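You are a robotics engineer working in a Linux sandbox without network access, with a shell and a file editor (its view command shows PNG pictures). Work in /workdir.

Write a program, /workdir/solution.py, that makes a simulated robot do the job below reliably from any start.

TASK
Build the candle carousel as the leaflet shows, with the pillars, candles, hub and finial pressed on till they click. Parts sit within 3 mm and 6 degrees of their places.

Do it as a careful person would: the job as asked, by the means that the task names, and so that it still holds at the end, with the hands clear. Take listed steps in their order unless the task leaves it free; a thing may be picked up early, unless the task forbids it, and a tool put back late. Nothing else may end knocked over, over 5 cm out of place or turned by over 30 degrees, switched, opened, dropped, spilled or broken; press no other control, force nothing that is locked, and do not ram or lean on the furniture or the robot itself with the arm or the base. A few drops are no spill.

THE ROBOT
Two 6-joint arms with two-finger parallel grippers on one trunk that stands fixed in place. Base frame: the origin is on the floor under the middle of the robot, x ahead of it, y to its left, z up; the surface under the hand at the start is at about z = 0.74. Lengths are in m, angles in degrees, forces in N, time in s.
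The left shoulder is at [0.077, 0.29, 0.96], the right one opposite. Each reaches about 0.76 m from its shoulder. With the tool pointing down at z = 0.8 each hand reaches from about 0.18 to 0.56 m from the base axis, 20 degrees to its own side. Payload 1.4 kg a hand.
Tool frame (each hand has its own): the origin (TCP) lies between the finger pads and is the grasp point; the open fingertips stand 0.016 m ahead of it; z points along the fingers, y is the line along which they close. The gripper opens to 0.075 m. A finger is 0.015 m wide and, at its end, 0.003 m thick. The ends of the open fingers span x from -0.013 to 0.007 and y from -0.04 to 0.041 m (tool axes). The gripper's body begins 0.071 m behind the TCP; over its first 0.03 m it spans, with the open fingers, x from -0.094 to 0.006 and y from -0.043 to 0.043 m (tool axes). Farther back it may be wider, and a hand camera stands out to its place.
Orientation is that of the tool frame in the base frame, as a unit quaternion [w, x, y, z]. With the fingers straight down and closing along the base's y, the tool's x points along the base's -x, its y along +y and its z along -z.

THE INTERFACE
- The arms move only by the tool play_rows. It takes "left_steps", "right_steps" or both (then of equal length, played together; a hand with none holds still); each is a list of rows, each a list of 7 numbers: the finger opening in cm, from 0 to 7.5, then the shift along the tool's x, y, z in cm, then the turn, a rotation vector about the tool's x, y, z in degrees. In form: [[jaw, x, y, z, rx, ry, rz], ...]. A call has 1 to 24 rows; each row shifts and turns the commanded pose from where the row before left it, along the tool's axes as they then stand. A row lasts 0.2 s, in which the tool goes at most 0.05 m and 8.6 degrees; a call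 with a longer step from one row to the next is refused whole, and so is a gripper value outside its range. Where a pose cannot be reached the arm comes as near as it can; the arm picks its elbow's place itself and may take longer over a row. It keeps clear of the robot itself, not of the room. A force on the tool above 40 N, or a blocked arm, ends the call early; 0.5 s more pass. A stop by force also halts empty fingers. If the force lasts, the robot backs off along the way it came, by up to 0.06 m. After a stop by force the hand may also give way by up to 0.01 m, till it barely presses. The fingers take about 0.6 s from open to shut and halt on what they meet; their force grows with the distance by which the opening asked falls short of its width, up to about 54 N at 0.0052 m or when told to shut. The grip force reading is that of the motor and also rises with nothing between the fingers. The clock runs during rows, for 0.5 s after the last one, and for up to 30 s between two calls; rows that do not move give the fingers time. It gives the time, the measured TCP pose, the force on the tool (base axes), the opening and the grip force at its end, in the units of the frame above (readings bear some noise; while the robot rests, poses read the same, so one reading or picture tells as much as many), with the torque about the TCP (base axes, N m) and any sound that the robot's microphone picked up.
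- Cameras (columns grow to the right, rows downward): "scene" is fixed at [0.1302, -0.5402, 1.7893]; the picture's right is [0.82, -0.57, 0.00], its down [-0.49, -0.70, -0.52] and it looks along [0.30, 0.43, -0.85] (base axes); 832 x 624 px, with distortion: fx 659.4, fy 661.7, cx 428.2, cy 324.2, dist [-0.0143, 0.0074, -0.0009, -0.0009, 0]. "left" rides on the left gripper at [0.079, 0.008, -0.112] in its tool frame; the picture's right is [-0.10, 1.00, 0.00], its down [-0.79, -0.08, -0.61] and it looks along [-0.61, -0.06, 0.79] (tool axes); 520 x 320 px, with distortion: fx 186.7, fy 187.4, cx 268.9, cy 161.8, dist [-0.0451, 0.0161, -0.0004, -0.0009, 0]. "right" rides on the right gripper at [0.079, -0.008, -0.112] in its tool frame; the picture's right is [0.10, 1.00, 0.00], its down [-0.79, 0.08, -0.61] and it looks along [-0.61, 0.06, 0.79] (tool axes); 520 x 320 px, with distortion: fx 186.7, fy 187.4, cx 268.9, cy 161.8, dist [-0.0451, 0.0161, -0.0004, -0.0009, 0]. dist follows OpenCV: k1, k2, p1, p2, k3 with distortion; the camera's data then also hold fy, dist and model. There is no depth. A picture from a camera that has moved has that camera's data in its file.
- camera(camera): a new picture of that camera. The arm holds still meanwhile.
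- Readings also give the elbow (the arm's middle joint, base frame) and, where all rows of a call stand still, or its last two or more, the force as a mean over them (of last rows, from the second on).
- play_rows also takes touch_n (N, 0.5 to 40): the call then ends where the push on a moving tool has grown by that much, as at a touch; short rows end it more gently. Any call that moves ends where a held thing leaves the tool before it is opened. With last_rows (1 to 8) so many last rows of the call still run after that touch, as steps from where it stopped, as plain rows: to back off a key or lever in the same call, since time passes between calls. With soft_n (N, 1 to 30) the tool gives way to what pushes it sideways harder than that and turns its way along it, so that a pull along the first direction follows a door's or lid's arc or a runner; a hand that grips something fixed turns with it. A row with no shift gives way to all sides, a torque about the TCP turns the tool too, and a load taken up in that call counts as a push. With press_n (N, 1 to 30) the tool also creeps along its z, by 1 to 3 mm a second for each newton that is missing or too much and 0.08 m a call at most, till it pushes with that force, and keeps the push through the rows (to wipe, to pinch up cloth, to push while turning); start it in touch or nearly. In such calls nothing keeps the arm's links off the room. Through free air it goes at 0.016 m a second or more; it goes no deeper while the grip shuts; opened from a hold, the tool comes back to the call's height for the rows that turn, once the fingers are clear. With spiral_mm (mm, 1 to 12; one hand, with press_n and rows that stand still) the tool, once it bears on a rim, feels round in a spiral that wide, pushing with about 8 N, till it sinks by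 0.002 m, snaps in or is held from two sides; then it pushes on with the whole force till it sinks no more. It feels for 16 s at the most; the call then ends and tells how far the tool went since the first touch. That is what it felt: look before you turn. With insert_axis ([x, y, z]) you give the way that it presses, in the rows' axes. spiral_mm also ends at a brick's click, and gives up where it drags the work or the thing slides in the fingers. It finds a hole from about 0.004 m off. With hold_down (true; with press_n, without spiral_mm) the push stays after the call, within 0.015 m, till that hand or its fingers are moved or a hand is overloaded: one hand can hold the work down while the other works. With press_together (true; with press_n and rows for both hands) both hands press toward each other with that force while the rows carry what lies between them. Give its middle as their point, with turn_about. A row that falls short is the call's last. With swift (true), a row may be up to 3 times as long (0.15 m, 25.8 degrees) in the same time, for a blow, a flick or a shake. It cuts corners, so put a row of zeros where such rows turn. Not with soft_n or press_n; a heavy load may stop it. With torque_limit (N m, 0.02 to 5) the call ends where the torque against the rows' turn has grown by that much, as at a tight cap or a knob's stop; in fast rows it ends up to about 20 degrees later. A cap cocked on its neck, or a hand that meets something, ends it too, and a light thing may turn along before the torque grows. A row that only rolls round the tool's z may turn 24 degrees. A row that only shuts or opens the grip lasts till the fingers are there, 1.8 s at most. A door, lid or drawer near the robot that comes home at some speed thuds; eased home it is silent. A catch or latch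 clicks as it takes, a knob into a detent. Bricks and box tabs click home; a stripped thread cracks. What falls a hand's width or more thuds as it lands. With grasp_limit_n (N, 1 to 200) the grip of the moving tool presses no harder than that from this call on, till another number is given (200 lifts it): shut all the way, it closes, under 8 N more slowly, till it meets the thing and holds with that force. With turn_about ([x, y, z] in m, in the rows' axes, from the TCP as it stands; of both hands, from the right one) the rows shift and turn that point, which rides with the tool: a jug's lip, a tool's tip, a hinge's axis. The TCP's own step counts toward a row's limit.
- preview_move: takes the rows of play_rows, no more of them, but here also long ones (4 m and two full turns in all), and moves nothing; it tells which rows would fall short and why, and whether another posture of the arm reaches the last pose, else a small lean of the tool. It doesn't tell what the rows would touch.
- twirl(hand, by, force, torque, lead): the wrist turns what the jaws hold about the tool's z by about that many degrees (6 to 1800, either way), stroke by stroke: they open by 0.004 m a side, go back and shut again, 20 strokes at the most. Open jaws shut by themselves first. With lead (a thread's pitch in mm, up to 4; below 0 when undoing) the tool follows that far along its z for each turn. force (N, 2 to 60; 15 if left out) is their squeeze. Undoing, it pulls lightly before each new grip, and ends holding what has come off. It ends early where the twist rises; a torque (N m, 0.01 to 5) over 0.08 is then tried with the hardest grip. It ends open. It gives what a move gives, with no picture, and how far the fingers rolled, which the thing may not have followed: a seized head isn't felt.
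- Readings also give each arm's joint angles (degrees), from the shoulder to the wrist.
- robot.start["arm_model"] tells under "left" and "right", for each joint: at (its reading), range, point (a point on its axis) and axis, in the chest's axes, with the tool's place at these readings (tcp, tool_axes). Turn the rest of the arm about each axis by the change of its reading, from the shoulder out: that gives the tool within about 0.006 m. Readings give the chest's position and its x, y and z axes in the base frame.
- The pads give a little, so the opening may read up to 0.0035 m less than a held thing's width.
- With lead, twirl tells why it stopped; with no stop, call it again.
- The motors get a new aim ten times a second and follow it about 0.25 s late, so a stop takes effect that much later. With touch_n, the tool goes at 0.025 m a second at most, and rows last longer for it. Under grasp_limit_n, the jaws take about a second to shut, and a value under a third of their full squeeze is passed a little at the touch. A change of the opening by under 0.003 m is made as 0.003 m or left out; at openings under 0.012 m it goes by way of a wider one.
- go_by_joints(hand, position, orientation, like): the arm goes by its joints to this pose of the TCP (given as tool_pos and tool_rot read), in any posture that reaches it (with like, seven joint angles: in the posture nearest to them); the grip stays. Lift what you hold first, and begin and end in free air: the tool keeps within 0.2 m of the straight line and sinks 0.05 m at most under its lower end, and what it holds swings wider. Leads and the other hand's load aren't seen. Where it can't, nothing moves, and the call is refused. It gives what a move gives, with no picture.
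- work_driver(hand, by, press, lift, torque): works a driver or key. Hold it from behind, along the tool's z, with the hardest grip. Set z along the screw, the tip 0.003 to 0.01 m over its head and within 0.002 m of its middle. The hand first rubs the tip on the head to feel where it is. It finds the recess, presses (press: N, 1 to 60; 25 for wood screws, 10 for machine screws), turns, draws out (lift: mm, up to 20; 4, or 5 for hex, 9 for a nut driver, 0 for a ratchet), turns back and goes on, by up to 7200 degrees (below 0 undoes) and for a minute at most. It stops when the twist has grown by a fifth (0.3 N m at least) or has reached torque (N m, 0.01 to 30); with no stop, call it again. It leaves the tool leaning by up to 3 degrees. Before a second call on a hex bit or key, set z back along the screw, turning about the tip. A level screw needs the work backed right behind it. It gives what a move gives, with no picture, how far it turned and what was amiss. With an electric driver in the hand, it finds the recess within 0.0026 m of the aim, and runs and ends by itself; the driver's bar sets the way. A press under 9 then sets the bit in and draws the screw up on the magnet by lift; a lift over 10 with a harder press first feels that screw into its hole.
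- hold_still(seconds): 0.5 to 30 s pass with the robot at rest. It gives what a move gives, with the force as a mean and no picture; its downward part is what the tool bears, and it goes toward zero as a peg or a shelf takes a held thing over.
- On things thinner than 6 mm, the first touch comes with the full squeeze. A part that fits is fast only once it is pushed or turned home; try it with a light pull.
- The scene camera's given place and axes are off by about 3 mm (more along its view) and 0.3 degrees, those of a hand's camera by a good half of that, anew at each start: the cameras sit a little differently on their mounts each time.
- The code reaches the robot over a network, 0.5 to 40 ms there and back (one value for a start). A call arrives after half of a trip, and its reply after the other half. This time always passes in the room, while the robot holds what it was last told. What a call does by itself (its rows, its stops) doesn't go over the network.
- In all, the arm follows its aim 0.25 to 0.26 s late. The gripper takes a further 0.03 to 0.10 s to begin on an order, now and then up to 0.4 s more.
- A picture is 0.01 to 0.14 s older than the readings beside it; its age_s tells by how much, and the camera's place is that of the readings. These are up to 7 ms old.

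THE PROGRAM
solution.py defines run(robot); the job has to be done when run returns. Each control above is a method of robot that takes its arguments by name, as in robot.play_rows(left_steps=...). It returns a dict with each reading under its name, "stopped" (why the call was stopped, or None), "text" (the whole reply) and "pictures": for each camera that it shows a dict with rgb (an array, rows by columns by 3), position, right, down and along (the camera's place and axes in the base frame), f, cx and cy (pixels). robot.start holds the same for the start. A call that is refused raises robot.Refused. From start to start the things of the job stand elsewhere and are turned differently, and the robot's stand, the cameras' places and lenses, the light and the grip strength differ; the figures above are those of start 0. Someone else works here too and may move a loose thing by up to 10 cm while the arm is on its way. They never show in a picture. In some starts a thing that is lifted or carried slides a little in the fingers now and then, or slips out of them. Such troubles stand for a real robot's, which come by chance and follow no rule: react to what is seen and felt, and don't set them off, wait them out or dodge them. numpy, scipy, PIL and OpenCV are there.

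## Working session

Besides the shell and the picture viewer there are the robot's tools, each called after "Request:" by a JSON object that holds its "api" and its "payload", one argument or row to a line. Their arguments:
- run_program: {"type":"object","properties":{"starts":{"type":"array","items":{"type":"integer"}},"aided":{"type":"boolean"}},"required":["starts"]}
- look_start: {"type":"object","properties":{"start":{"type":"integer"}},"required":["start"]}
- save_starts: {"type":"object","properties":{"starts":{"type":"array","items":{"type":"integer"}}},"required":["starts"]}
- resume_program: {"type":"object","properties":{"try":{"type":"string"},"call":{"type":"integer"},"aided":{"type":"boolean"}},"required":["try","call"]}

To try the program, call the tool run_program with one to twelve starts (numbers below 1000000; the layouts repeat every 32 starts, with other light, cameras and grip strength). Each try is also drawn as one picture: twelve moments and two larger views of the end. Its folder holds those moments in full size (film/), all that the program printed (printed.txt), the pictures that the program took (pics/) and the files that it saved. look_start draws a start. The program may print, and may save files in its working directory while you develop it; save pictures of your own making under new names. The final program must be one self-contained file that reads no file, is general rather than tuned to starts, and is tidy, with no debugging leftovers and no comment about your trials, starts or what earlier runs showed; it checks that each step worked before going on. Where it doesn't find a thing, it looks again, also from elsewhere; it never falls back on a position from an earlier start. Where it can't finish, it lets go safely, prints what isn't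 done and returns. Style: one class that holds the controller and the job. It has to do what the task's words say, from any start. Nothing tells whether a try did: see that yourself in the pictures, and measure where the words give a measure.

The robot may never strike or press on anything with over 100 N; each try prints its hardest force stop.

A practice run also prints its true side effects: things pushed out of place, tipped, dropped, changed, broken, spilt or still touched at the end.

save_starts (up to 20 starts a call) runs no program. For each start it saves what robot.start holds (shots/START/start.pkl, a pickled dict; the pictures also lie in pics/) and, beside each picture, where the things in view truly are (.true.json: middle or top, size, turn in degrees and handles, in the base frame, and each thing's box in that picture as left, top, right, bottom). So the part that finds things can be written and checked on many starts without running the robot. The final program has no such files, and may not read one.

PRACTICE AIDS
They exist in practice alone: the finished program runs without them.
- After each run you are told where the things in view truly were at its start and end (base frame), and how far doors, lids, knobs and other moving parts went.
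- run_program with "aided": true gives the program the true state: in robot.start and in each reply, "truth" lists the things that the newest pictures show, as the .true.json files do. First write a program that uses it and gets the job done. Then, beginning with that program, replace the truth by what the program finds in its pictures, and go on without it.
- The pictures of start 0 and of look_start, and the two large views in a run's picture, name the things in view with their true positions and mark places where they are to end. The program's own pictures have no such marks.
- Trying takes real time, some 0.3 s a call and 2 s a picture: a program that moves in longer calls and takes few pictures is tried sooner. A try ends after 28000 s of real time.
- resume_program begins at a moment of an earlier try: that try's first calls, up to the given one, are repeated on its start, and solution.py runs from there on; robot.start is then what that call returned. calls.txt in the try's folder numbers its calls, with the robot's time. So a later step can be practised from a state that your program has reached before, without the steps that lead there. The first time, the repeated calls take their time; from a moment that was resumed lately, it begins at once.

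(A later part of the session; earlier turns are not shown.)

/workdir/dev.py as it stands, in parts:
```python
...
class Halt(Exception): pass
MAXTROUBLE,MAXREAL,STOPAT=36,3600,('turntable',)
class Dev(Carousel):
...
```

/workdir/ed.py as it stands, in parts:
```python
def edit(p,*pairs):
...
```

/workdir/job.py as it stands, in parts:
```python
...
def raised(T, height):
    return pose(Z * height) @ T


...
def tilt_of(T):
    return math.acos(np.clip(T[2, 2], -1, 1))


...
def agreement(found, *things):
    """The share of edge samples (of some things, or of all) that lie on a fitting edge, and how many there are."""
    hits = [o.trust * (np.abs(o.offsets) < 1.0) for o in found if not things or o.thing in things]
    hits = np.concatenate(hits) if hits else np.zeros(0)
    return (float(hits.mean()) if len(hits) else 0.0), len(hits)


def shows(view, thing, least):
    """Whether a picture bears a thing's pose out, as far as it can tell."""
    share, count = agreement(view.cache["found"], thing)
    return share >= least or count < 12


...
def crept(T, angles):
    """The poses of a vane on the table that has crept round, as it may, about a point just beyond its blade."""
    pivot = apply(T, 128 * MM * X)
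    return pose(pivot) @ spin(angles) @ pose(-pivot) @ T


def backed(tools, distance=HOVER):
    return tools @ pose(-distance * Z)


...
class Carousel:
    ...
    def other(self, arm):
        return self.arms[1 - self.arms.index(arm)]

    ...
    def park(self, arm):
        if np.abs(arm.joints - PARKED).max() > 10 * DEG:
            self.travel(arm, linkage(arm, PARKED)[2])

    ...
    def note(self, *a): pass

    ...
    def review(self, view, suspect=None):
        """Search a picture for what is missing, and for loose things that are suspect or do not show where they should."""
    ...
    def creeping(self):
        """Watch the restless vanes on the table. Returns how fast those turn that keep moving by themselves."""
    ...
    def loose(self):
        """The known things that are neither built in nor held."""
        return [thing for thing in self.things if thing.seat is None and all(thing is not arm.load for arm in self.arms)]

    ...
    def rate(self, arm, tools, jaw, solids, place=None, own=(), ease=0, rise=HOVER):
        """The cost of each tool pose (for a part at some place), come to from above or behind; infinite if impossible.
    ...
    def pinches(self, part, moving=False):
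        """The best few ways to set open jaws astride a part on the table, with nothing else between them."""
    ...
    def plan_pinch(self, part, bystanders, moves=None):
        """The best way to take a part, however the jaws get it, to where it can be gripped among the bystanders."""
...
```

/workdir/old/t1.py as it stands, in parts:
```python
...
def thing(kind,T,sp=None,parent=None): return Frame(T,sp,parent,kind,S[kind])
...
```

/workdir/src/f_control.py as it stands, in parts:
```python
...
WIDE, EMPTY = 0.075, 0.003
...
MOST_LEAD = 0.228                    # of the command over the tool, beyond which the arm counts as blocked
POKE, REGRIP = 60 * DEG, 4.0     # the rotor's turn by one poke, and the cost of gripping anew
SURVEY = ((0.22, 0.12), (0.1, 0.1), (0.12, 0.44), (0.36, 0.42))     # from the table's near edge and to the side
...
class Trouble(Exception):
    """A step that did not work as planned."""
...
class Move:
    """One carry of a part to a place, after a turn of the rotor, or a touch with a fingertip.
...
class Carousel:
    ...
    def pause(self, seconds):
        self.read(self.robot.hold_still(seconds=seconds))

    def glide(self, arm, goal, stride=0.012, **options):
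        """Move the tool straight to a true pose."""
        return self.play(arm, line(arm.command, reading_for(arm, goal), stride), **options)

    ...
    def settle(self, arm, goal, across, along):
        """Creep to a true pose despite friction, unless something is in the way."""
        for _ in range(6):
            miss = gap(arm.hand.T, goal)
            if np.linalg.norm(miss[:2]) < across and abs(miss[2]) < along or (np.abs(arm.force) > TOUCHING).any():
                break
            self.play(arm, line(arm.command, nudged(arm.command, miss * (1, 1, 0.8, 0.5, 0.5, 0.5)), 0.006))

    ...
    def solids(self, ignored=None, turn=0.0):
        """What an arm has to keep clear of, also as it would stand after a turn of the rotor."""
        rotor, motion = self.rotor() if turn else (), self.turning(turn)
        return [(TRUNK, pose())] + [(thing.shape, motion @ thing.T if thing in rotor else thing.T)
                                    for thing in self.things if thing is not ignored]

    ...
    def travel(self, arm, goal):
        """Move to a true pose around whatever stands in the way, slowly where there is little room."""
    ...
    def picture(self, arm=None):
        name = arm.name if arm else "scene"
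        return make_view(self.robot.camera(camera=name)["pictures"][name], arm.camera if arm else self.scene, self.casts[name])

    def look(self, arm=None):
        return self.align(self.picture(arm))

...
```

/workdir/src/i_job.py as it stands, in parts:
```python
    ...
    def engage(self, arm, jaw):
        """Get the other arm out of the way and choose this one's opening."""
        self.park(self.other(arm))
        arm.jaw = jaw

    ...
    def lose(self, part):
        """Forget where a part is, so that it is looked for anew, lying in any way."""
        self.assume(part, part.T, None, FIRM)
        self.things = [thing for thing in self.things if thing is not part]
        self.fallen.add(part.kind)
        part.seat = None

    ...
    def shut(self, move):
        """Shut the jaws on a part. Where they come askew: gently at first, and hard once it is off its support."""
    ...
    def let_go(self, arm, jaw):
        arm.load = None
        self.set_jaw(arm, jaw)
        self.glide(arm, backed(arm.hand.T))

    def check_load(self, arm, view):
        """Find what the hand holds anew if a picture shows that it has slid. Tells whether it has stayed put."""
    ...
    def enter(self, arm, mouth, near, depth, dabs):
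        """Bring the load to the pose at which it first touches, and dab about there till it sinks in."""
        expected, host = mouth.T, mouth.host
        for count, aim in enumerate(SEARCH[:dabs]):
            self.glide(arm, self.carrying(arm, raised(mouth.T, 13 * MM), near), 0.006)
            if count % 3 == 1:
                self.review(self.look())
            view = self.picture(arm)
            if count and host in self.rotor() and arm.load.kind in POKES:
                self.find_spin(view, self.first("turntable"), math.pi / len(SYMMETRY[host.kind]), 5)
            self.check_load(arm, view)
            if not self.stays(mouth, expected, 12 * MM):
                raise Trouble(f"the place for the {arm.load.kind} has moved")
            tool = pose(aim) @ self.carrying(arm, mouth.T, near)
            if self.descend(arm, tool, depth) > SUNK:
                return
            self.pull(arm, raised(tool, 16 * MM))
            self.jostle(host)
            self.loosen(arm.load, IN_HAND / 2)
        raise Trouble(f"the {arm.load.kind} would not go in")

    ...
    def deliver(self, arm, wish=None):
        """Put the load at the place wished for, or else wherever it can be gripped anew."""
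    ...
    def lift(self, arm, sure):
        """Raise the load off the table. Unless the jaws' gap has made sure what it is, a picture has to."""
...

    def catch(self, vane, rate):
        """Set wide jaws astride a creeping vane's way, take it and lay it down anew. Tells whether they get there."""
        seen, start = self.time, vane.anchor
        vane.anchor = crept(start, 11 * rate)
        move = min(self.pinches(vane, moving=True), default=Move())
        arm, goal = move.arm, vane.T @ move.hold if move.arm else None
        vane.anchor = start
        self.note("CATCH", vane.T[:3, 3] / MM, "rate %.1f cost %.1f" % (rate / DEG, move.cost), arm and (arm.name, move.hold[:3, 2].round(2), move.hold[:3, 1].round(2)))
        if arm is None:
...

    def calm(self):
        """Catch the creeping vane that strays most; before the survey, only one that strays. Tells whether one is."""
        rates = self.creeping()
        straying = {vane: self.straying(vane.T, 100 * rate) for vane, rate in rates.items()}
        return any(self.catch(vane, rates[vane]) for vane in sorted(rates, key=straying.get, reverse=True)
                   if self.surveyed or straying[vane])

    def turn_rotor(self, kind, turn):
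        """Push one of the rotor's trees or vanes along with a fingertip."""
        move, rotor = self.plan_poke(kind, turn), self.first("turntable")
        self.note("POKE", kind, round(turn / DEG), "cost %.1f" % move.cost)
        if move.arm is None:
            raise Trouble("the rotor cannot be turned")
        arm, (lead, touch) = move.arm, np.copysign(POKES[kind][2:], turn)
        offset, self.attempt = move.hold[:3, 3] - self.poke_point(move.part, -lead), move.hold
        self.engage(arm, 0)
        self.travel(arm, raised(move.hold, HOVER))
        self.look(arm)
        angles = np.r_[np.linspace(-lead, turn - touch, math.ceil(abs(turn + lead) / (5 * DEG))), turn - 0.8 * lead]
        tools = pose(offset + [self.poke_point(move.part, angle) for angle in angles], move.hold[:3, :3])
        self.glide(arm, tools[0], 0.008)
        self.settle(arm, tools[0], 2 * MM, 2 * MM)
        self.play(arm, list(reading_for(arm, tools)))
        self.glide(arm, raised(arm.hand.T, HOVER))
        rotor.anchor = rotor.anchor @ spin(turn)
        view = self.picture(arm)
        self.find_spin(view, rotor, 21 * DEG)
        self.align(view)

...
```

View /workdir/v/m.png

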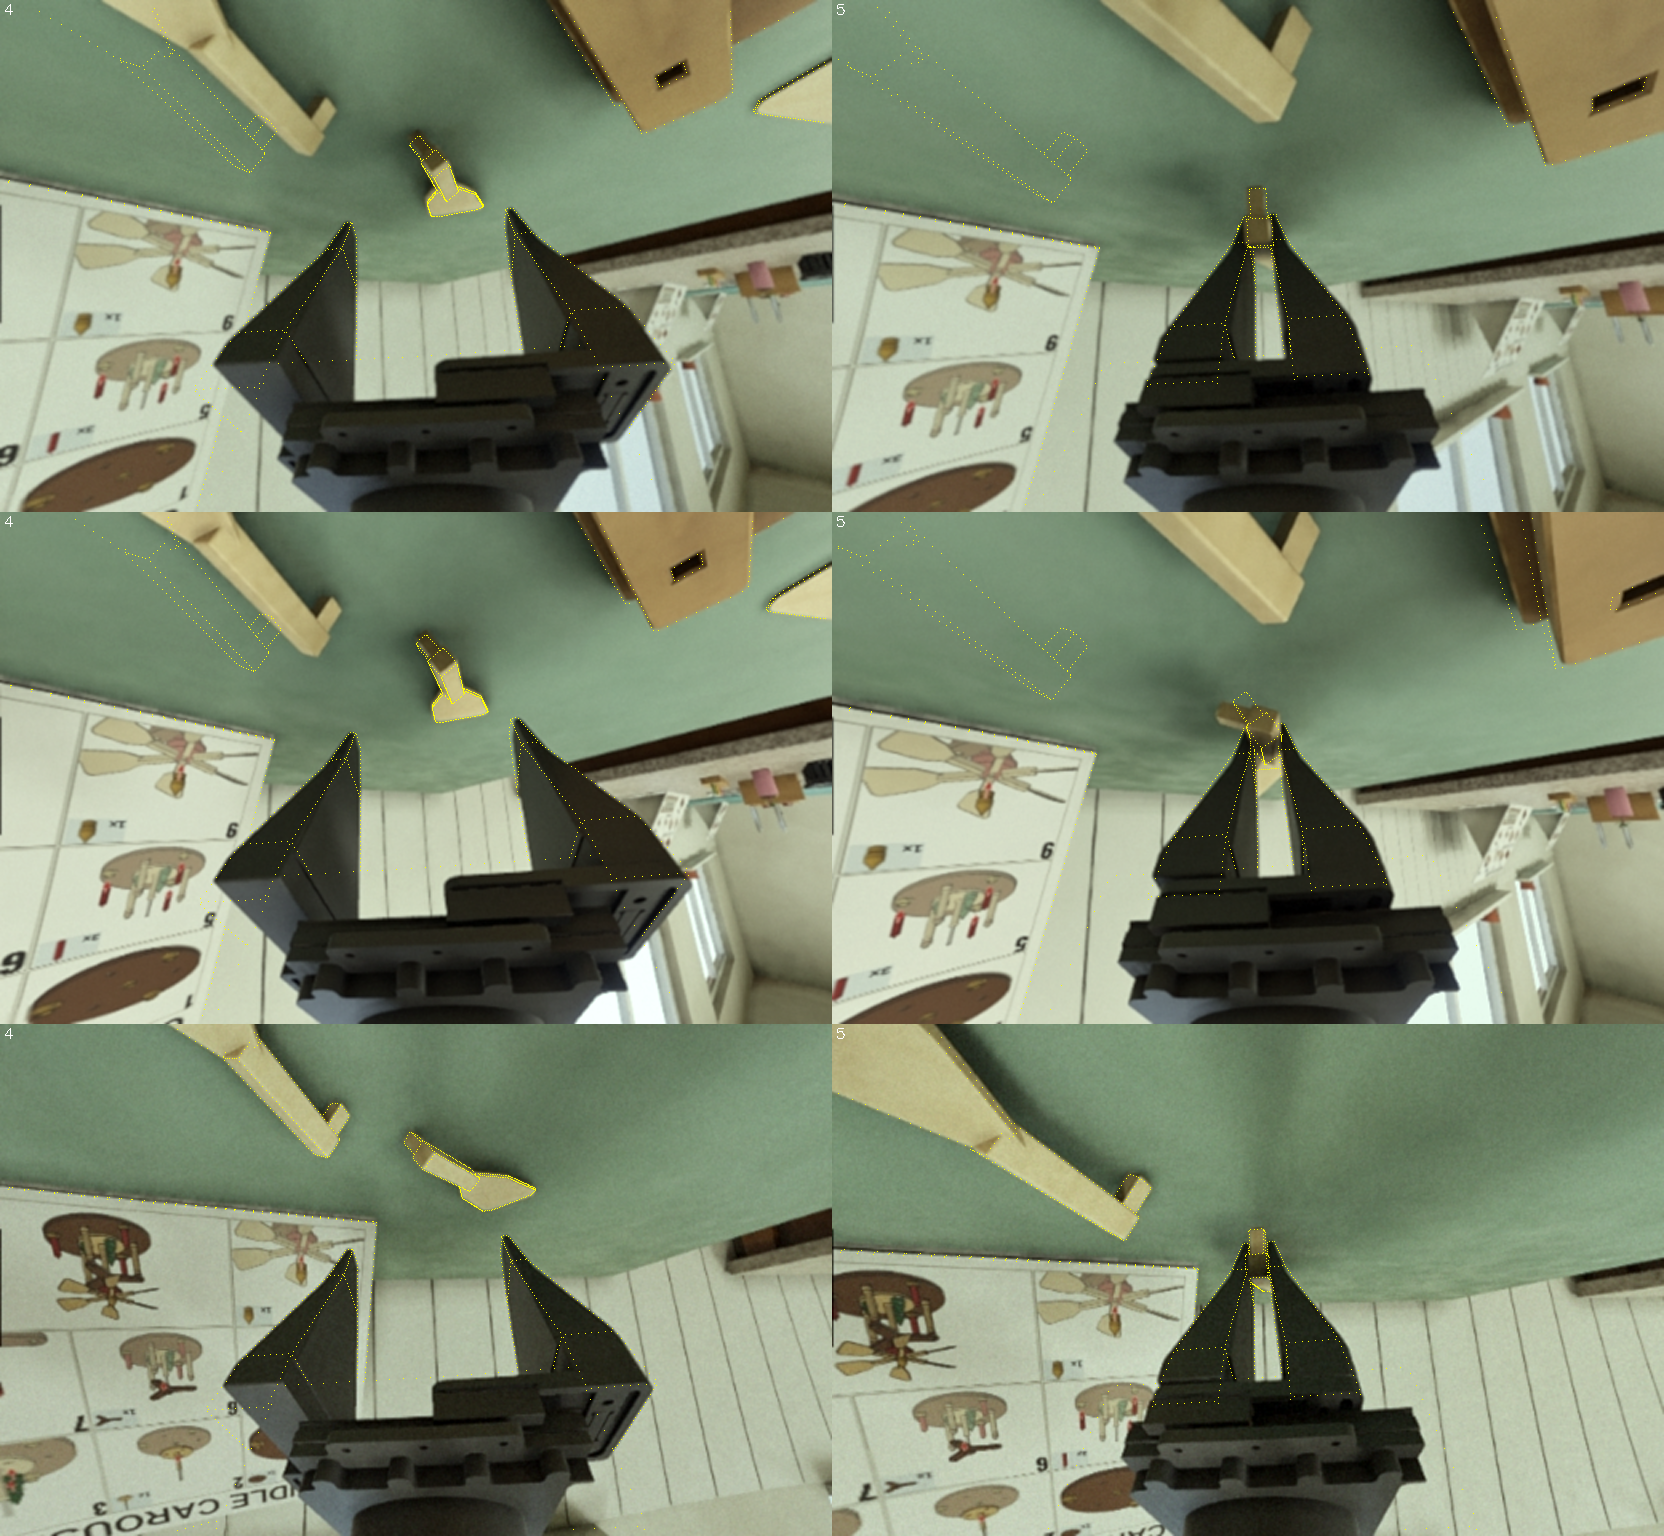

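```bash
cd /workdir; grep -n -A8 'def shows' src/*.py; grep -n -A8 'def agreement' src/*.py; cat > /tmp/e.py <<'EOF'
from ed import edit
edit('i_job.py',
('''        view = self.picture(arm)
        self.check_load(arm, view)
        if not sure and not shows(view, part, 0.35):
            self.glide(arm, raised(start, -6 * MM), 0.005)
            self.let_go(arm, arm.opening + JAW_PLAY)
            self.lose(part)
            raise Trouble(f"the jaws do not seem to hold the {part.kind}")
''','''        for eye in (arm, None):
            view = self.picture(eye)
            self.check_load(arm, view)
            share, count = agreement(view.cache["found"], part)
            if sure or (shows(view, part, 0.35) if eye else share > 0.6 and count > 20):
                return
        self.glide(arm, raised(start, -6 * MM), 0.005)
        self.let_go(arm, arm.opening + JAW_PLAY)
        self.lose(part)
        raise Trouble(f"the jaws do not seem to hold the {part.kind}")
'''),
(('    def catch(self, vane, rate):','    def calm(self):'),'''    def waylay(self, vane, rate):
        """The best pinch along a creeping vane's way, the tool's pose for it, and the time when it gets there."""
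        start, options = vane.anchor, []
        for ahead in range(14, 110 if self.surveyed else 30, 6):
            vane.anchor = crept(start, ahead * rate)
            options.append((min(self.pinches(vane, moving=True), default=Move()), vane.T, self.time + ahead))
            if options[-1][0].cost < 3.5:
                break
        vane.anchor = start
        return min(options, key=lambda option: option[0].cost)

    def catch(self, move, meeting, due, rate):
        """Hold wide jaws over the pose at which a creeping vane is due, take it there and lay it down anew."""
        arm, self.attempt = move.arm, meeting @ move.hold
        self.note("CATCH", meeting[:3, 3] / MM, "rate %.1f cost %.1f due %.1f" % (rate / DEG, move.cost, due), arm.name, move.hold[:3, 2].round(2), move.hold[:3, 1].round(2))
        self.engage(arm, WIDE)
        if not self.surveyed:
            self.look(arm)
        self.travel(arm, raised(backed(self.attempt, 30 * MM), 20 * MM))
        self.pause(max(due - self.time - SHUTTING - 2.5, 0.5))
        seen = self.time
        move.part.anchor = expected = crept(meeting, rate * (seen - due))
        self.review(self.look(arm))
        vane = move.part = next((thing for thing in self.loose() if thing.kind == "vane" and tilt_of(inv(expected) @ thing.T) < 20 * DEG
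                                 and np.linalg.norm(gap(expected, thing.T) * (1, 1, 1, 0, 0, 0.1)) < 70 * MM), None)
        if vane is None:
            raise Trouble("the creeping vane is not where it was heading")
        self.pause(0.5)
        self.note("caught up", gap(expected, vane.T)[:3] / MM, vane.T[:3, 3] / MM, "lead %.1f" % (self.time - seen + SHUTTING))
        vane.anchor = crept(vane.anchor, rate * (self.time - seen + SHUTTING))
        if np.isinf(self.rate(arm, vane.T @ move.hold, WIDE, self.solids(vane), ease=1.5)):
            raise Trouble("the vane has crept out of the jaws' way")
        self.glide(arm, raised(vane.T @ move.hold, -1.5 * MM), 0.01)
        self.settle(arm, raised(vane.T @ move.hold, -1.5 * MM), 5 * MM, 2 * MM)
        self.shut(move)
        self.lift(arm, False)
        self.review(self.look())
        self.deliver(arm, self.plan_pinch(vane, self.solids(vane), [move]).place)

'''),
(('    def calm(self):','    def turn_rotor('),'''    def calm(self):
        """Deal with the creeping vane that strays most; before the survey, only if it strays. Tells whether one does."""
        rates = self.creeping()
        straying = {vane: self.straying(vane.T, 100 * rate) for vane, rate in rates.items()}
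        for vane in sorted(rates, key=straying.get, reverse=True):
            move, meeting, due = self.waylay(vane, rates[vane]) if self.surveyed or straying[vane] else (Move(), None, 0)
            if move.arm and due > self.time + 30:
                self.note("WAIT", meeting[:3, 3] / MM, "cost %.1f due %.1f" % (move.cost, due))
                self.pause(min(due - self.time - 26, 30))
            elif move.arm:
                self.catch(move, meeting, due, rates[vane])
            if move.arm:
                return True
        return False

'''))
edit('f_control.py',('POKE, REGRIP =','SHUTTING = 6.0                       # seconds in which wide jaws come down and close gently on a vane\nPOKE, REGRIP ='))
EOF
python3 /tmp/e.py; grep -n 'def calm' -B3 -A20 src/i_job.py | head -50; cat ed.py
```

```text
src/d_fit.py:133:def shows(view, thing, least):
src/d_fit.py-134-    """Whether a picture bears a thing's pose out, as far as it can tell."""
src/d_fit.py-135-    share, count = agreement(view.cache["found"], thing)
src/d_fit.py-136-    return share >= least or count < 12
src/d_fit.py-137-
src/d_fit.py-138-
src/d_fit.py-139-def best_turn(view, found, degrees):
src/d_fit.py-140-    """The turn of the camera about its own axes at which the outlines meet most edges."""
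src/d_fit.py-141-    local = [apply(inv(view.T) @ o.thing.T, o.points) for o in found]
src/d_fit.py:126:def agreement(found, *things):
src/d_fit.py-127-    """The share of edge samples (of some things, or of all) that lie on a fitting edge, and how many there are."""
src/d_fit.py-128-    hits = [o.trust * (np.abs(o.offsets) < 1.0) for o in found if not things or o.thing in things]
src/d_fit.py-129-    hits = np.concatenate(hits) if hits else np.zeros(0)
src/d_fit.py-130-    return (float(hits.mean()) if len(hits) else 0.0), len(hits)
src/d_fit.py-131-
src/d_fit.py-132-
src/d_fit.py-133-def shows(view, thing, least):
src/d_fit.py-134-    """Whether a picture bears a thing's pose out, as far as it can tell."""
353-        self.review(self.look())
354-        self.deliver(arm, self.plan_pinch(vane, self.solids(vane), [move]).place)
355-
356:    def calm(self):
357-        """Deal with the creeping vane that strays most; before the survey, only if it strays. Tells whether one does."""
358-        rates = self.creeping()
359-        straying = {vane: self.straying(vane.T, 100 * rate) for vane, rate in rates.items()}
360-        for vane in sorted(rates, key=straying.get, reverse=True):
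361-            move, meeting, due = self.waylay(vane, rates[vane]) if self.surveyed or straying[vane] else (Move(), None, 0)
362-            if move.arm and due > self.time + 30:
363-                self.note("WAIT", meeting[:3, 3] / MM, "cost %.1f due %.1f" % (move.cost, due))
364-                self.pause(min(due - self.time - 26, 30))
365-            elif move.arm:
366-                self.catch(move, meeting, due, rates[vane])
367-            if move.arm:
368-                return True
369-        return False
370-
371-    def turn_rotor(self, kind, turn):
372-        """Push one of the rotor's trees or vanes along with a fingertip."""
373-        move, rotor = self.plan_poke(kind, turn), self.first("turntable")
374-        self.note("POKE", kind, round(turn / DEG), "cost %.1f" % move.cost)
375-        if move.arm is None:
376-            raise Trouble("the rotor cannot be turned")
def edit(p,*pairs):
    p='/workdir/src/'+p; s=open(p).read()
    for old,new in pairs:
        if isinstance(old,tuple):
            i=s.index(old[0]); j=s.index(old[1],i) if old[1] else len(s); s=s[:i]+new+s[j:]
        else:
            assert s.count(old)==1,(p,old,s.count(old)); s=s.replace(old,new)
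    open(p,'w').write(s)
```

```bash
cd /workdir; cat > /tmp/e.py <<'EOF'
from ed import edit
edit('i_job.py',
('''        self.engage(arm, WIDE)
        if not self.surveyed:
            self.look(arm)
        self.travel(arm, raised(backed(self.attempt''','''        arm.jaw = WIDE
        if self.surveyed:
            self.park(self.other(arm))
        else:
            self.look(arm)
        self.travel(arm, raised(backed(self.attempt'''),
('''        self.lift(arm, False)
        self.review(self.look())
''','''        self.lift(arm, False)
        self.park(self.other(arm))
        self.review(self.look())
'''))
EOF
python3 /tmp/e.py; python3 build.py; sed -i "s/MAXTROUBLE,MAXREAL,STOPAT=36,3600,('turntable',)/MAXTROUBLE,MAXREAL,STOPAT=36,3600,('pillar',)/" dev.py; grep -v -E 'LOOK|DOUBT|CHECKP' runs/053_start21/log.txt | grep -E 'STEP|MOVE|TROUBLE|RELEASED|POKE' | cut -c1-220 | head -70
```

```text
[69]    STEP turntable
[69]    MOVE vane right cost 9.5 from [592.8 106.8 752.1] to table [ 416.6 -437.9  752.3] grip [8.  0.  5.4] [-0.6  0.4 -0.7] askew   [-0.  -0.9 -0.5]
[117]    RELEASED vane 0.00/103 [0. 0. 0.] tilt 0.0
[117]    STEP turntable
[117]    MOVE finial left cost 8.4 from [180.  -15.5 747.5] to table [251.8 492.1 747.8] grip [ 0.  0. 20.] [ 0.9  0.  -0.3]    [0. 1. 0.]
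[170]    RELEASED finial 0.92/47 [0.1 1.3 0.7] tilt 0.3
[170]    STEP turntable
[170]    MOVE turntable right cost 0.5 from [ 238.4 -532.2  739.8] to base [374.2 -10.9 744.3] grip [  0.   0. 100.] [-0.5  0.  -0.9]    [0. 1. 0.]
[213]    RELEASED turntable 0.90/134 [-0.2  0.1  0.9] tilt 0.5
[213]    STEP tree
[213]    MOVE tree right cost 1.5 from [ 252.4 -311.6  744.5] to turntable [406.5 -20.1 769.3] grip [ 0.  0. 37.] [-0.6  0.  -0.8]    [0. 1. 0.]
[256]    RELEASED tree 0.56/67 [-0.1 -0.1 -1.2] tilt 0.9
[256]    STEP tree
[256]    MOVE tree right cost 11.9 from [ 163.  -283.2  748.7] to table [ 418.6 -191.1  755.3] grip [ 0.  0. 45.] [ 0.7 -0.6 -0.4] askew turns 0.026 [ 0.6  0.8 -0.1]
[280]    TROUBLE the jaws missed the tree
[280]    STEP tree
[280]    MOVE tree right cost 9.7 from [ 152.7 -385.9  754.9] to table [ 460.2 -176.2  755.3] grip [ 0.  0. 30.] [-1.   0.2 -0. ] askew turns 0.075 [-0.2 -1.  -0. ]
[315]    RELEASED tree 0.13/102 [ 0.2 -2.6 -1. ] tilt 3.1
[315]    STEP tree
[315]    MOVE tree right cost 10.6 from [ 452.  -175.   754.8] to table [538.4 -34.6 755.3] grip [ 0.  0. 22.] [1.  0.  0.2]    [0. 1. 0.]
[348]    RELEASED tree 0.12/116 [ 0.1  0.3 -0.7] tilt 1.2
[348]    STEP tree
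[348]    MOVE tree left cost 3.3 from [530.1 -40.8 755.1] to turntable [365.8  22.1 769.2] grip [ 0.  0. 22.] [-0.8  0.  -0.6]    [0. 1. 0.]
[402]    RELEASED tree 0.68/87 [-0.1 -0.   1.4] tilt 0.2
[402]    STEP tree
[438]    STEP tree
[438]    MOVE tree right cost 13.0 from [ 157.7 -297.4  746.8] to table [538.3  30.  755.3] grip [ 0.  0. 45.] [-0.7  0.3 -0.6] askew turns 0.075 [-0.6 -0.8  0.3]
[464]    TROUBLE the jaws missed the tree
[464]    STEP tree
[469]    STEP tree
[469]    MOVE tree right cost 11.7 from [ 155.  -290.3  746.9] to table [ 574.5 -108.3  755.3] grip [ 0.  0. 45.] [-0.8 -0.  -0.6] askew turns 0.075 [ 0.1 -1.  -0.1]
[496]    TROUBLE the jaws missed the tree
[496]    STEP tree
[542]    STEP tree
[583]    STEP tree
[594]    TROUBLE the hands cannot get at the tree
[594]    STEP tree
[639]    STEP tree
[666]    STEP tree
[676]    TROUBLE the hands cannot get at the tree
[676]    STEP tree
[732]    STEP tree
[783]    STEP tree
[794]    TROUBLE the hands cannot get at the tree
```

Request:
{"api": "run_program", "payload": {
  "starts": [25,89,73,80,16,19],
  "aided": true
}}

```text
start 25: the program ran to its end; ended at 266 s after 184 calls; force stops 0; side effects: none; picture: runs/055_start25/film.png
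truly, at the start (base frame, m): carousel base middle [0.51, 0.092, 0.756], turned -89.0 degrees; turntable middle [0.458, -0.414, 0.83], turned -10.0 degrees; fir tree middle [0.532, -0.088, 0.771], turned 162.0 degrees; fir tree middle [0.318, -0.219, 0.771], turned -29.0 degrees; fir tree middle [0.326, -0.263, 0.771], turned 180.0 degrees; three-armed yoke middle [0.721, -0.209, 0.752], turned 114.0 degrees; vane middle [0.523, 0.601, 0.747], turned 103.0 degrees; vane middle [0.448, 0.373, 0.767], turned -2.0 degrees; vane middle [0.445, 0.298, 0.767], turned -2.0 degrees; vane middle [0.732, 0.456, 0.747], turned 22.0 degrees; vane middle [0.648, 0.221, 0.747], turned -80.0 degrees; vane middle [0.637, 0.342, 0.747], turned -27.0 degrees; pillar middle [0.446, -0.065, 0.825], turned -88.0 degrees; candle middle [0.391, -0.067, 0.783], turned -88.0 degrees; pillar middle [0.448, -0.117, 0.825], turned -88.0 degrees; candle middle [0.393, -0.118, 0.783], turned -88.0 degrees
truly, at the end (base frame, m): carousel base middle [0.51, 0.092, 0.756], turned -89.0 degrees; turntable middle [0.51, 0.092, 0.844], turned 48.0 degrees; fir tree middle [0.478, 0.082, 0.801], turned 86.0 degrees; fir tree middle [0.536, 0.07, 0.801], turned 2.0 degrees; fir tree middle [0.517, 0.126, 0.802], turned 150.0 degrees; three-armed yoke middle [0.721, -0.209, 0.752], turned 114.0 degrees; vane middle [0.523, 0.601, 0.747], turned 103.0 degrees; vane middle [0.448, 0.373, 0.767], turned -2.0 degrees; vane middle [0.445, 0.298, 0.767], turned -2.0 degrees; vane middle [0.819, 0.407, 0.747], turned 103.0 degrees; vane middle [0.594, 0.19, 0.747], turned -33.0 degrees; vane middle [0.441, 0.559, 0.747], turned 53.0 degrees; pillar middle [0.446, -0.065, 0.825], turned -88.0 degrees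; candle middle [0.391, -0.067, 0.783], turned -88.0 degrees; pillar middle [0.448, -0.117, 0.825], turned -88.0 degrees; candle middle [0.393, -0.118, 0.783], turned -88.0 degrees
HALT ('STEP', 'pillar')
real 227s robot 266s clicks 0

start 89: the program ran to its end; ended at 265 s after 177 calls; force stops 0; side effects: none; picture: runs/055_start89/film.png
truly, at the start (base frame, m): carousel base middle [0.51, 0.092, 0.756], turned -89.0 degrees; turntable middle [0.458, -0.414, 0.83], turned -10.0 degrees; fir tree middle [0.532, -0.088, 0.771], turned 162.0 degrees; fir tree middle [0.318, -0.219, 0.771], turned -29.0 degrees; fir tree middle [0.326, -0.263, 0.771], turned 180.0 degrees; three-armed yoke middle [0.721, -0.209, 0.752], turned 114.0 degrees; vane middle [0.523, 0.601, 0.747], turned 103.0 degrees; vane middle [0.448, 0.373, 0.767], turned -2.0 degrees; vane middle [0.445, 0.298, 0.767], turned -2.0 degrees; vane middle [0.732, 0.456, 0.747], turned 22.0 degrees; vane middle [0.648, 0.221, 0.747], turned -81.0 degrees; vane middle [0.637, 0.342, 0.747], turned -27.0 degrees; pillar middle [0.446, -0.065, 0.825], turned -88.0 degrees; candle middle [0.391, -0.067, 0.783], turned -88.0 degrees; pillar middle [0.448, -0.117, 0.825], turned -88.0 degrees; candle middle [0.393, -0.118, 0.783], turned -88.0 degrees
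truly, at the end (base frame, m): carousel base middle [0.51, 0.092, 0.756], turned -89.0 degrees; turntable middle [0.51, 0.092, 0.844], turned 50.0 degrees; fir tree middle [0.478, 0.08, 0.801], turned 83.0 degrees; fir tree middle [0.537, 0.07, 0.801], turned -6.0 degrees; fir tree middle [0.516, 0.126, 0.801], turned 156.0 degrees; three-armed yoke middle [0.721, -0.209, 0.752], turned 114.0 degrees; vane middle [0.523, 0.601, 0.747], turned 103.0 degrees; vane middle [0.448, 0.373, 0.767], turned -2.0 degrees; vane middle [0.445, 0.298, 0.767], turned -2.0 degrees; vane middle [0.883, 0.486, 0.747], turned -175.0 degrees; vane middle [0.594, 0.19, 0.747], turned -33.0 degrees; vane middle [0.418, 0.588, 0.747], turned 128.0 degrees; pillar middle [0.446, -0.065, 0.825], turned -88.0 degrees; candle middle [0.391, -0.067, 0.783], turned -88.0 degrees; pillar middle [0.448, -0.117, 0.825], turned -88.0 degrees; candle middle [0.393, -0.118, 0.783], turned -88.0 degrees
HALT ('STEP', 'pillar')
real 219s robot 265s clicks 0

start 73: the program ran to its end; ended at 369 s after 237 calls; force stops 0; side effects: none; picture: runs/055_start73/film.png
truly, at the start (base frame, m): carousel base middle [0.514, 0.035, 0.756], turned -95.0 degrees; turntable middle [0.413, -0.467, 0.838], turned -63.0 degrees; fir tree middle [0.568, -0.164, 0.771], turned 24.0 degrees; fir tree middle [0.304, -0.32, 0.751], turned 176.0 degrees; fir tree middle [0.614, -0.175, 0.771], turned -170.0 degrees; three-armed yoke middle [0.629, -0.374, 0.752], turned -6.0 degrees; vane middle [0.451, 0.411, 0.767], turned -3.0 degrees; vane middle [0.448, 0.336, 0.767], turned -3.0 degrees; vane middle [0.355, 0.273, 0.747], turned 110.0 degrees; vane middle [0.648, 0.465, 0.747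], turned 17.0 degrees; vane middle [0.484, 0.543, 0.747], turned -63.0 degrees; vane middle [0.655, 0.249, 0.747], turned -157.0 degrees; pillar middle [0.457, -0.153, 0.825], turned -98.0 degrees; candle middle [0.403, -0.146, 0.783], turned -98.0 degrees; pillar middle [0.45, -0.205, 0.825], turned -98.0 degrees; candle middle [0.396, -0.198, 0.783], turned -98.0 degrees
truly, at the end (base frame, m): carousel base middle [0.514, 0.035, 0.756], turned -95.0 degrees; turntable middle [0.513, 0.035, 0.844], turned 84.0 degrees; fir tree middle [0.493, 0.007, 0.801], turned -1.0 degrees; fir tree middle [0.499, 0.066, 0.801], turned -130.0 degrees; fir tree middle [0.547, 0.032, 0.801], turned -71.0 degrees; three-armed yoke middle [0.629, -0.374, 0.752], turned -6.0 degrees; vane middle [0.451, 0.411, 0.767], turned -3.0 degrees; vane middle [0.447, 0.336, 0.767], turned -3.0 degrees; vane middle [0.357, 0.274, 0.747], turned 112.0 degrees; vane middle [0.465, 0.26, 0.755], turned 4.0 degrees; vane middle [0.484, 0.543, 0.747], turned -63.0 degrees; vane middle [0.581, 0.3, 0.747], turned -86.0 degrees; pillar middle [0.457, -0.153, 0.825], turned -98.0 degrees; candle middle [0.403, -0.146, 0.783], turned -98.0 degrees; pillar middle [0.45, -0.205, 0.825], turned -98.0 degrees; candle middle [0.396, -0.198, 0.783], turned -98.0 degrees
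HALT ('STEP', 'pillar')
real 282s robot 369s clicks 0

start 80: the program ran to its end; ended at 304 s after 208 calls; force stops 0; side effects: none; picture: runs/055_start80/film.png
truly, at the start (base frame, m): carousel base middle [0.532, 0.021, 0.756], turned -85.0 degrees; turntable middle [0.427, -0.516, 0.83], turned -63.0 degrees; fir tree middle [0.311, -0.163, 0.771], turned -88.0 degrees; fir tree middle [0.354, 0.002, 0.771], turned 57.0 degrees; fir tree middle [0.317, -0.105, 0.771], turned 130.0 degrees; three-armed yoke middle [0.614, -0.341, 0.752], turned 21.0 degrees; vane middle [0.402, 0.351, 0.767], turned 9.0 degrees; vane middle [0.612, 0.457, 0.747], turned 54.0 degrees; vane middle [0.424, 0.203, 0.767], turned 9.0 degrees; vane middle [0.459, 0.504, 0.747], turned -21.0 degrees; vane middle [0.768, 0.301, 0.747], turned 92.0 degrees; vane middle [0.572, 0.225, 0.767], turned 9.0 degrees; pillar middle [0.473, -0.178, 0.825], turned -90.0 degrees; candle middle [0.418, -0.178, 0.783], turned -90.0 degrees; pillar middle [0.473, -0.23, 0.825], turned -90.0 degrees; candle middle [0.418, -0.23, 0.783], turned -90.0 degrees
truly, at the end (base frame, m): carousel base middle [0.532, 0.021, 0.756], turned -85.0 degrees; turntable middle [0.531, 0.021, 0.844], turned 46.0 degrees; fir tree middle [0.54, 0.054, 0.802], turned -100.0 degrees; fir tree middle [0.499, 0.012, 0.801], turned 133.0 degrees; fir tree middle [0.556, -0.003, 0.801], turned 159.0 degrees; three-armed yoke middle [0.614, -0.341, 0.752], turned 21.0 degrees; vane middle [0.402, 0.351, 0.767], turned 9.0 degrees; vane middle [0.612, 0.457, 0.747], turned 54.0 degrees; vane middle [0.424, 0.203, 0.767], turned 9.0 degrees; vane middle [0.459, 0.504, 0.747], turned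 -21.0 degrees; vane middle [0.374, 0.571, 0.747], turned 61.0 degrees; vane middle [0.572, 0.225, 0.767], turned 9.0 degrees; pillar middle [0.473, -0.178, 0.825], turned -90.0 degrees; candle middle [0.418, -0.178, 0.783], turned -90.0 degrees; pillar middle [0.473, -0.23, 0.825], turned -90.0 degrees; candle middle [0.418, -0.23, 0.783], turned -90.0 degrees
HALT ('STEP', 'pillar')
real 245s robot 304s clicks 0

start 16: the program ran to its end; ended at 221 s after 156 calls; force stops 0; side effects: none; picture: runs/055_start16/film.png
truly, at the start (base frame, m): carousel base middle [0.532, 0.021, 0.756], turned -85.0 degrees; turntable middle [0.427, -0.516, 0.83], turned -63.0 degrees; fir tree middle [0.311, -0.163, 0.771], turned -88.0 degrees; fir tree middle [0.354, 0.002, 0.771], turned 57.0 degrees; fir tree middle [0.317, -0.105, 0.771], turned 130.0 degrees; three-armed yoke middle [0.614, -0.341, 0.752], turned 21.0 degrees; vane middle [0.402, 0.351, 0.767], turned 9.0 degrees; vane middle [0.612, 0.457, 0.747], turned 54.0 degrees; vane middle [0.424, 0.203, 0.767], turned 9.0 degrees; vane middle [0.459, 0.504, 0.747], turned -21.0 degrees; vane middle [0.772, 0.301, 0.747], turned 94.0 degrees; vane middle [0.572, 0.225, 0.767], turned 9.0 degrees; pillar middle [0.473, -0.178, 0.825], turned -90.0 degrees; candle middle [0.418, -0.178, 0.783], turned -90.0 degrees; pillar middle [0.473, -0.23, 0.825], turned -90.0 degrees; candle middle [0.418, -0.23, 0.783], turned -90.0 degrees
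truly, at the end (base frame, m): carousel base middle [0.532, 0.021, 0.756], turned -85.0 degrees; turntable middle [0.531, 0.021, 0.844], turned 19.0 degrees; fir tree middle [0.542, -0.011, 0.801], turned 81.0 degrees; fir tree middle [0.498, 0.028, 0.801], turned 106.0 degrees; fir tree middle [0.554, 0.047, 0.801], turned 90.0 degrees; three-armed yoke middle [0.614, -0.341, 0.752], turned 21.0 degrees; vane middle [0.402, 0.351, 0.767], turned 9.0 degrees; vane middle [0.612, 0.457, 0.747], turned 54.0 degrees; vane middle [0.424, 0.203, 0.767], turned 9.0 degrees; vane middle [0.459, 0.504, 0.747], turned -21.0 degrees; vane middle [0.847, 0.388, 0.747], turned -169.0 degrees; vane middle [0.572, 0.225, 0.767], turned 9.0 degrees; pillar middle [0.473, -0.178, 0.825], turned -90.0 degrees; candle middle [0.418, -0.178, 0.783], turned -90.0 degrees; pillar middle [0.473, -0.23, 0.825], turned -90.0 degrees; candle middle [0.418, -0.23, 0.783], turned -90.0 degrees
HALT ('STEP', 'pillar')
real 198s robot 221s clicks 0

start 19: the program ran to its end; ended at 265 s after 177 calls; force stops 0; side effects: none; picture: runs/055_start19/film.png
truly, at the start (base frame, m): carousel base middle [0.559, -0.004, 0.756], turned -96.0 degrees; turntable middle [0.443, -0.436, 0.844], turned -126.0 degrees; fir tree middle [0.365, -0.119, 0.771], turned -95.0 degrees; fir tree middle [0.321, -0.035, 0.771], turned -122.0 degrees; fir tree middle [0.577, -0.16, 0.771], turned -178.0 degrees; three-armed yoke middle [0.646, -0.403, 0.752], turned -105.0 degrees; vane middle [0.44, 0.365, 0.767], turned 0.0 degrees; vane middle [0.444, 0.251, 0.755], turned 82.0 degrees; vane middle [0.316, 0.194, 0.747], turned -87.0 degrees; vane middle [0.455, 0.485,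 0.747], turned 136.0 degrees; vane middle [0.698, 0.357, 0.747], turned 14.0 degrees; vane middle [0.63, 0.208, 0.747], turned -151.0 degrees; pillar middle [0.475, -0.176, 0.825], turned -87.0 degrees; candle middle [0.42, -0.179, 0.783], turned -87.0 degrees; pillar middle [0.478, -0.228, 0.825], turned -87.0 degrees; candle middle [0.423, -0.231, 0.783], turned -87.0 degrees
truly, at the end (base frame, m): carousel base middle [0.559, -0.004, 0.756], turned -96.0 degrees; turntable middle [0.559, -0.004, 0.844], turned -92.0 degrees; fir tree middle [0.577, 0.025, 0.801], turned -161.0 degrees; fir tree middle [0.525, -0.002, 0.801], turned 151.0 degrees; fir tree middle [0.575, -0.034, 0.801], turned -175.0 degrees; three-armed yoke middle [0.646, -0.403, 0.752], turned -105.0 degrees; vane middle [0.44, 0.365, 0.767], turned 0.0 degrees; vane middle [0.444, 0.251, 0.755], turned 82.0 degrees; vane middle [0.316, 0.194, 0.747], turned -87.0 degrees; vane middle [0.455, 0.485, 0.747], turned 136.0 degrees; vane middle [0.732, 0.336, 0.747], turned 71.0 degrees; vane middle [0.63, 0.208, 0.747], turned -151.0 degrees; pillar middle [0.475, -0.176, 0.825], turned -87.0 degrees; candle middle [0.42, -0.179, 0.783], turned -87.0 degrees; pillar middle [0.478, -0.228, 0.825], turned -87.0 degrees; candle middle [0.423, -0.231, 0.783], turned -87.0 degrees
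HALT ('STEP', 'pillar')
real 215s robot 265s clicks 0
```

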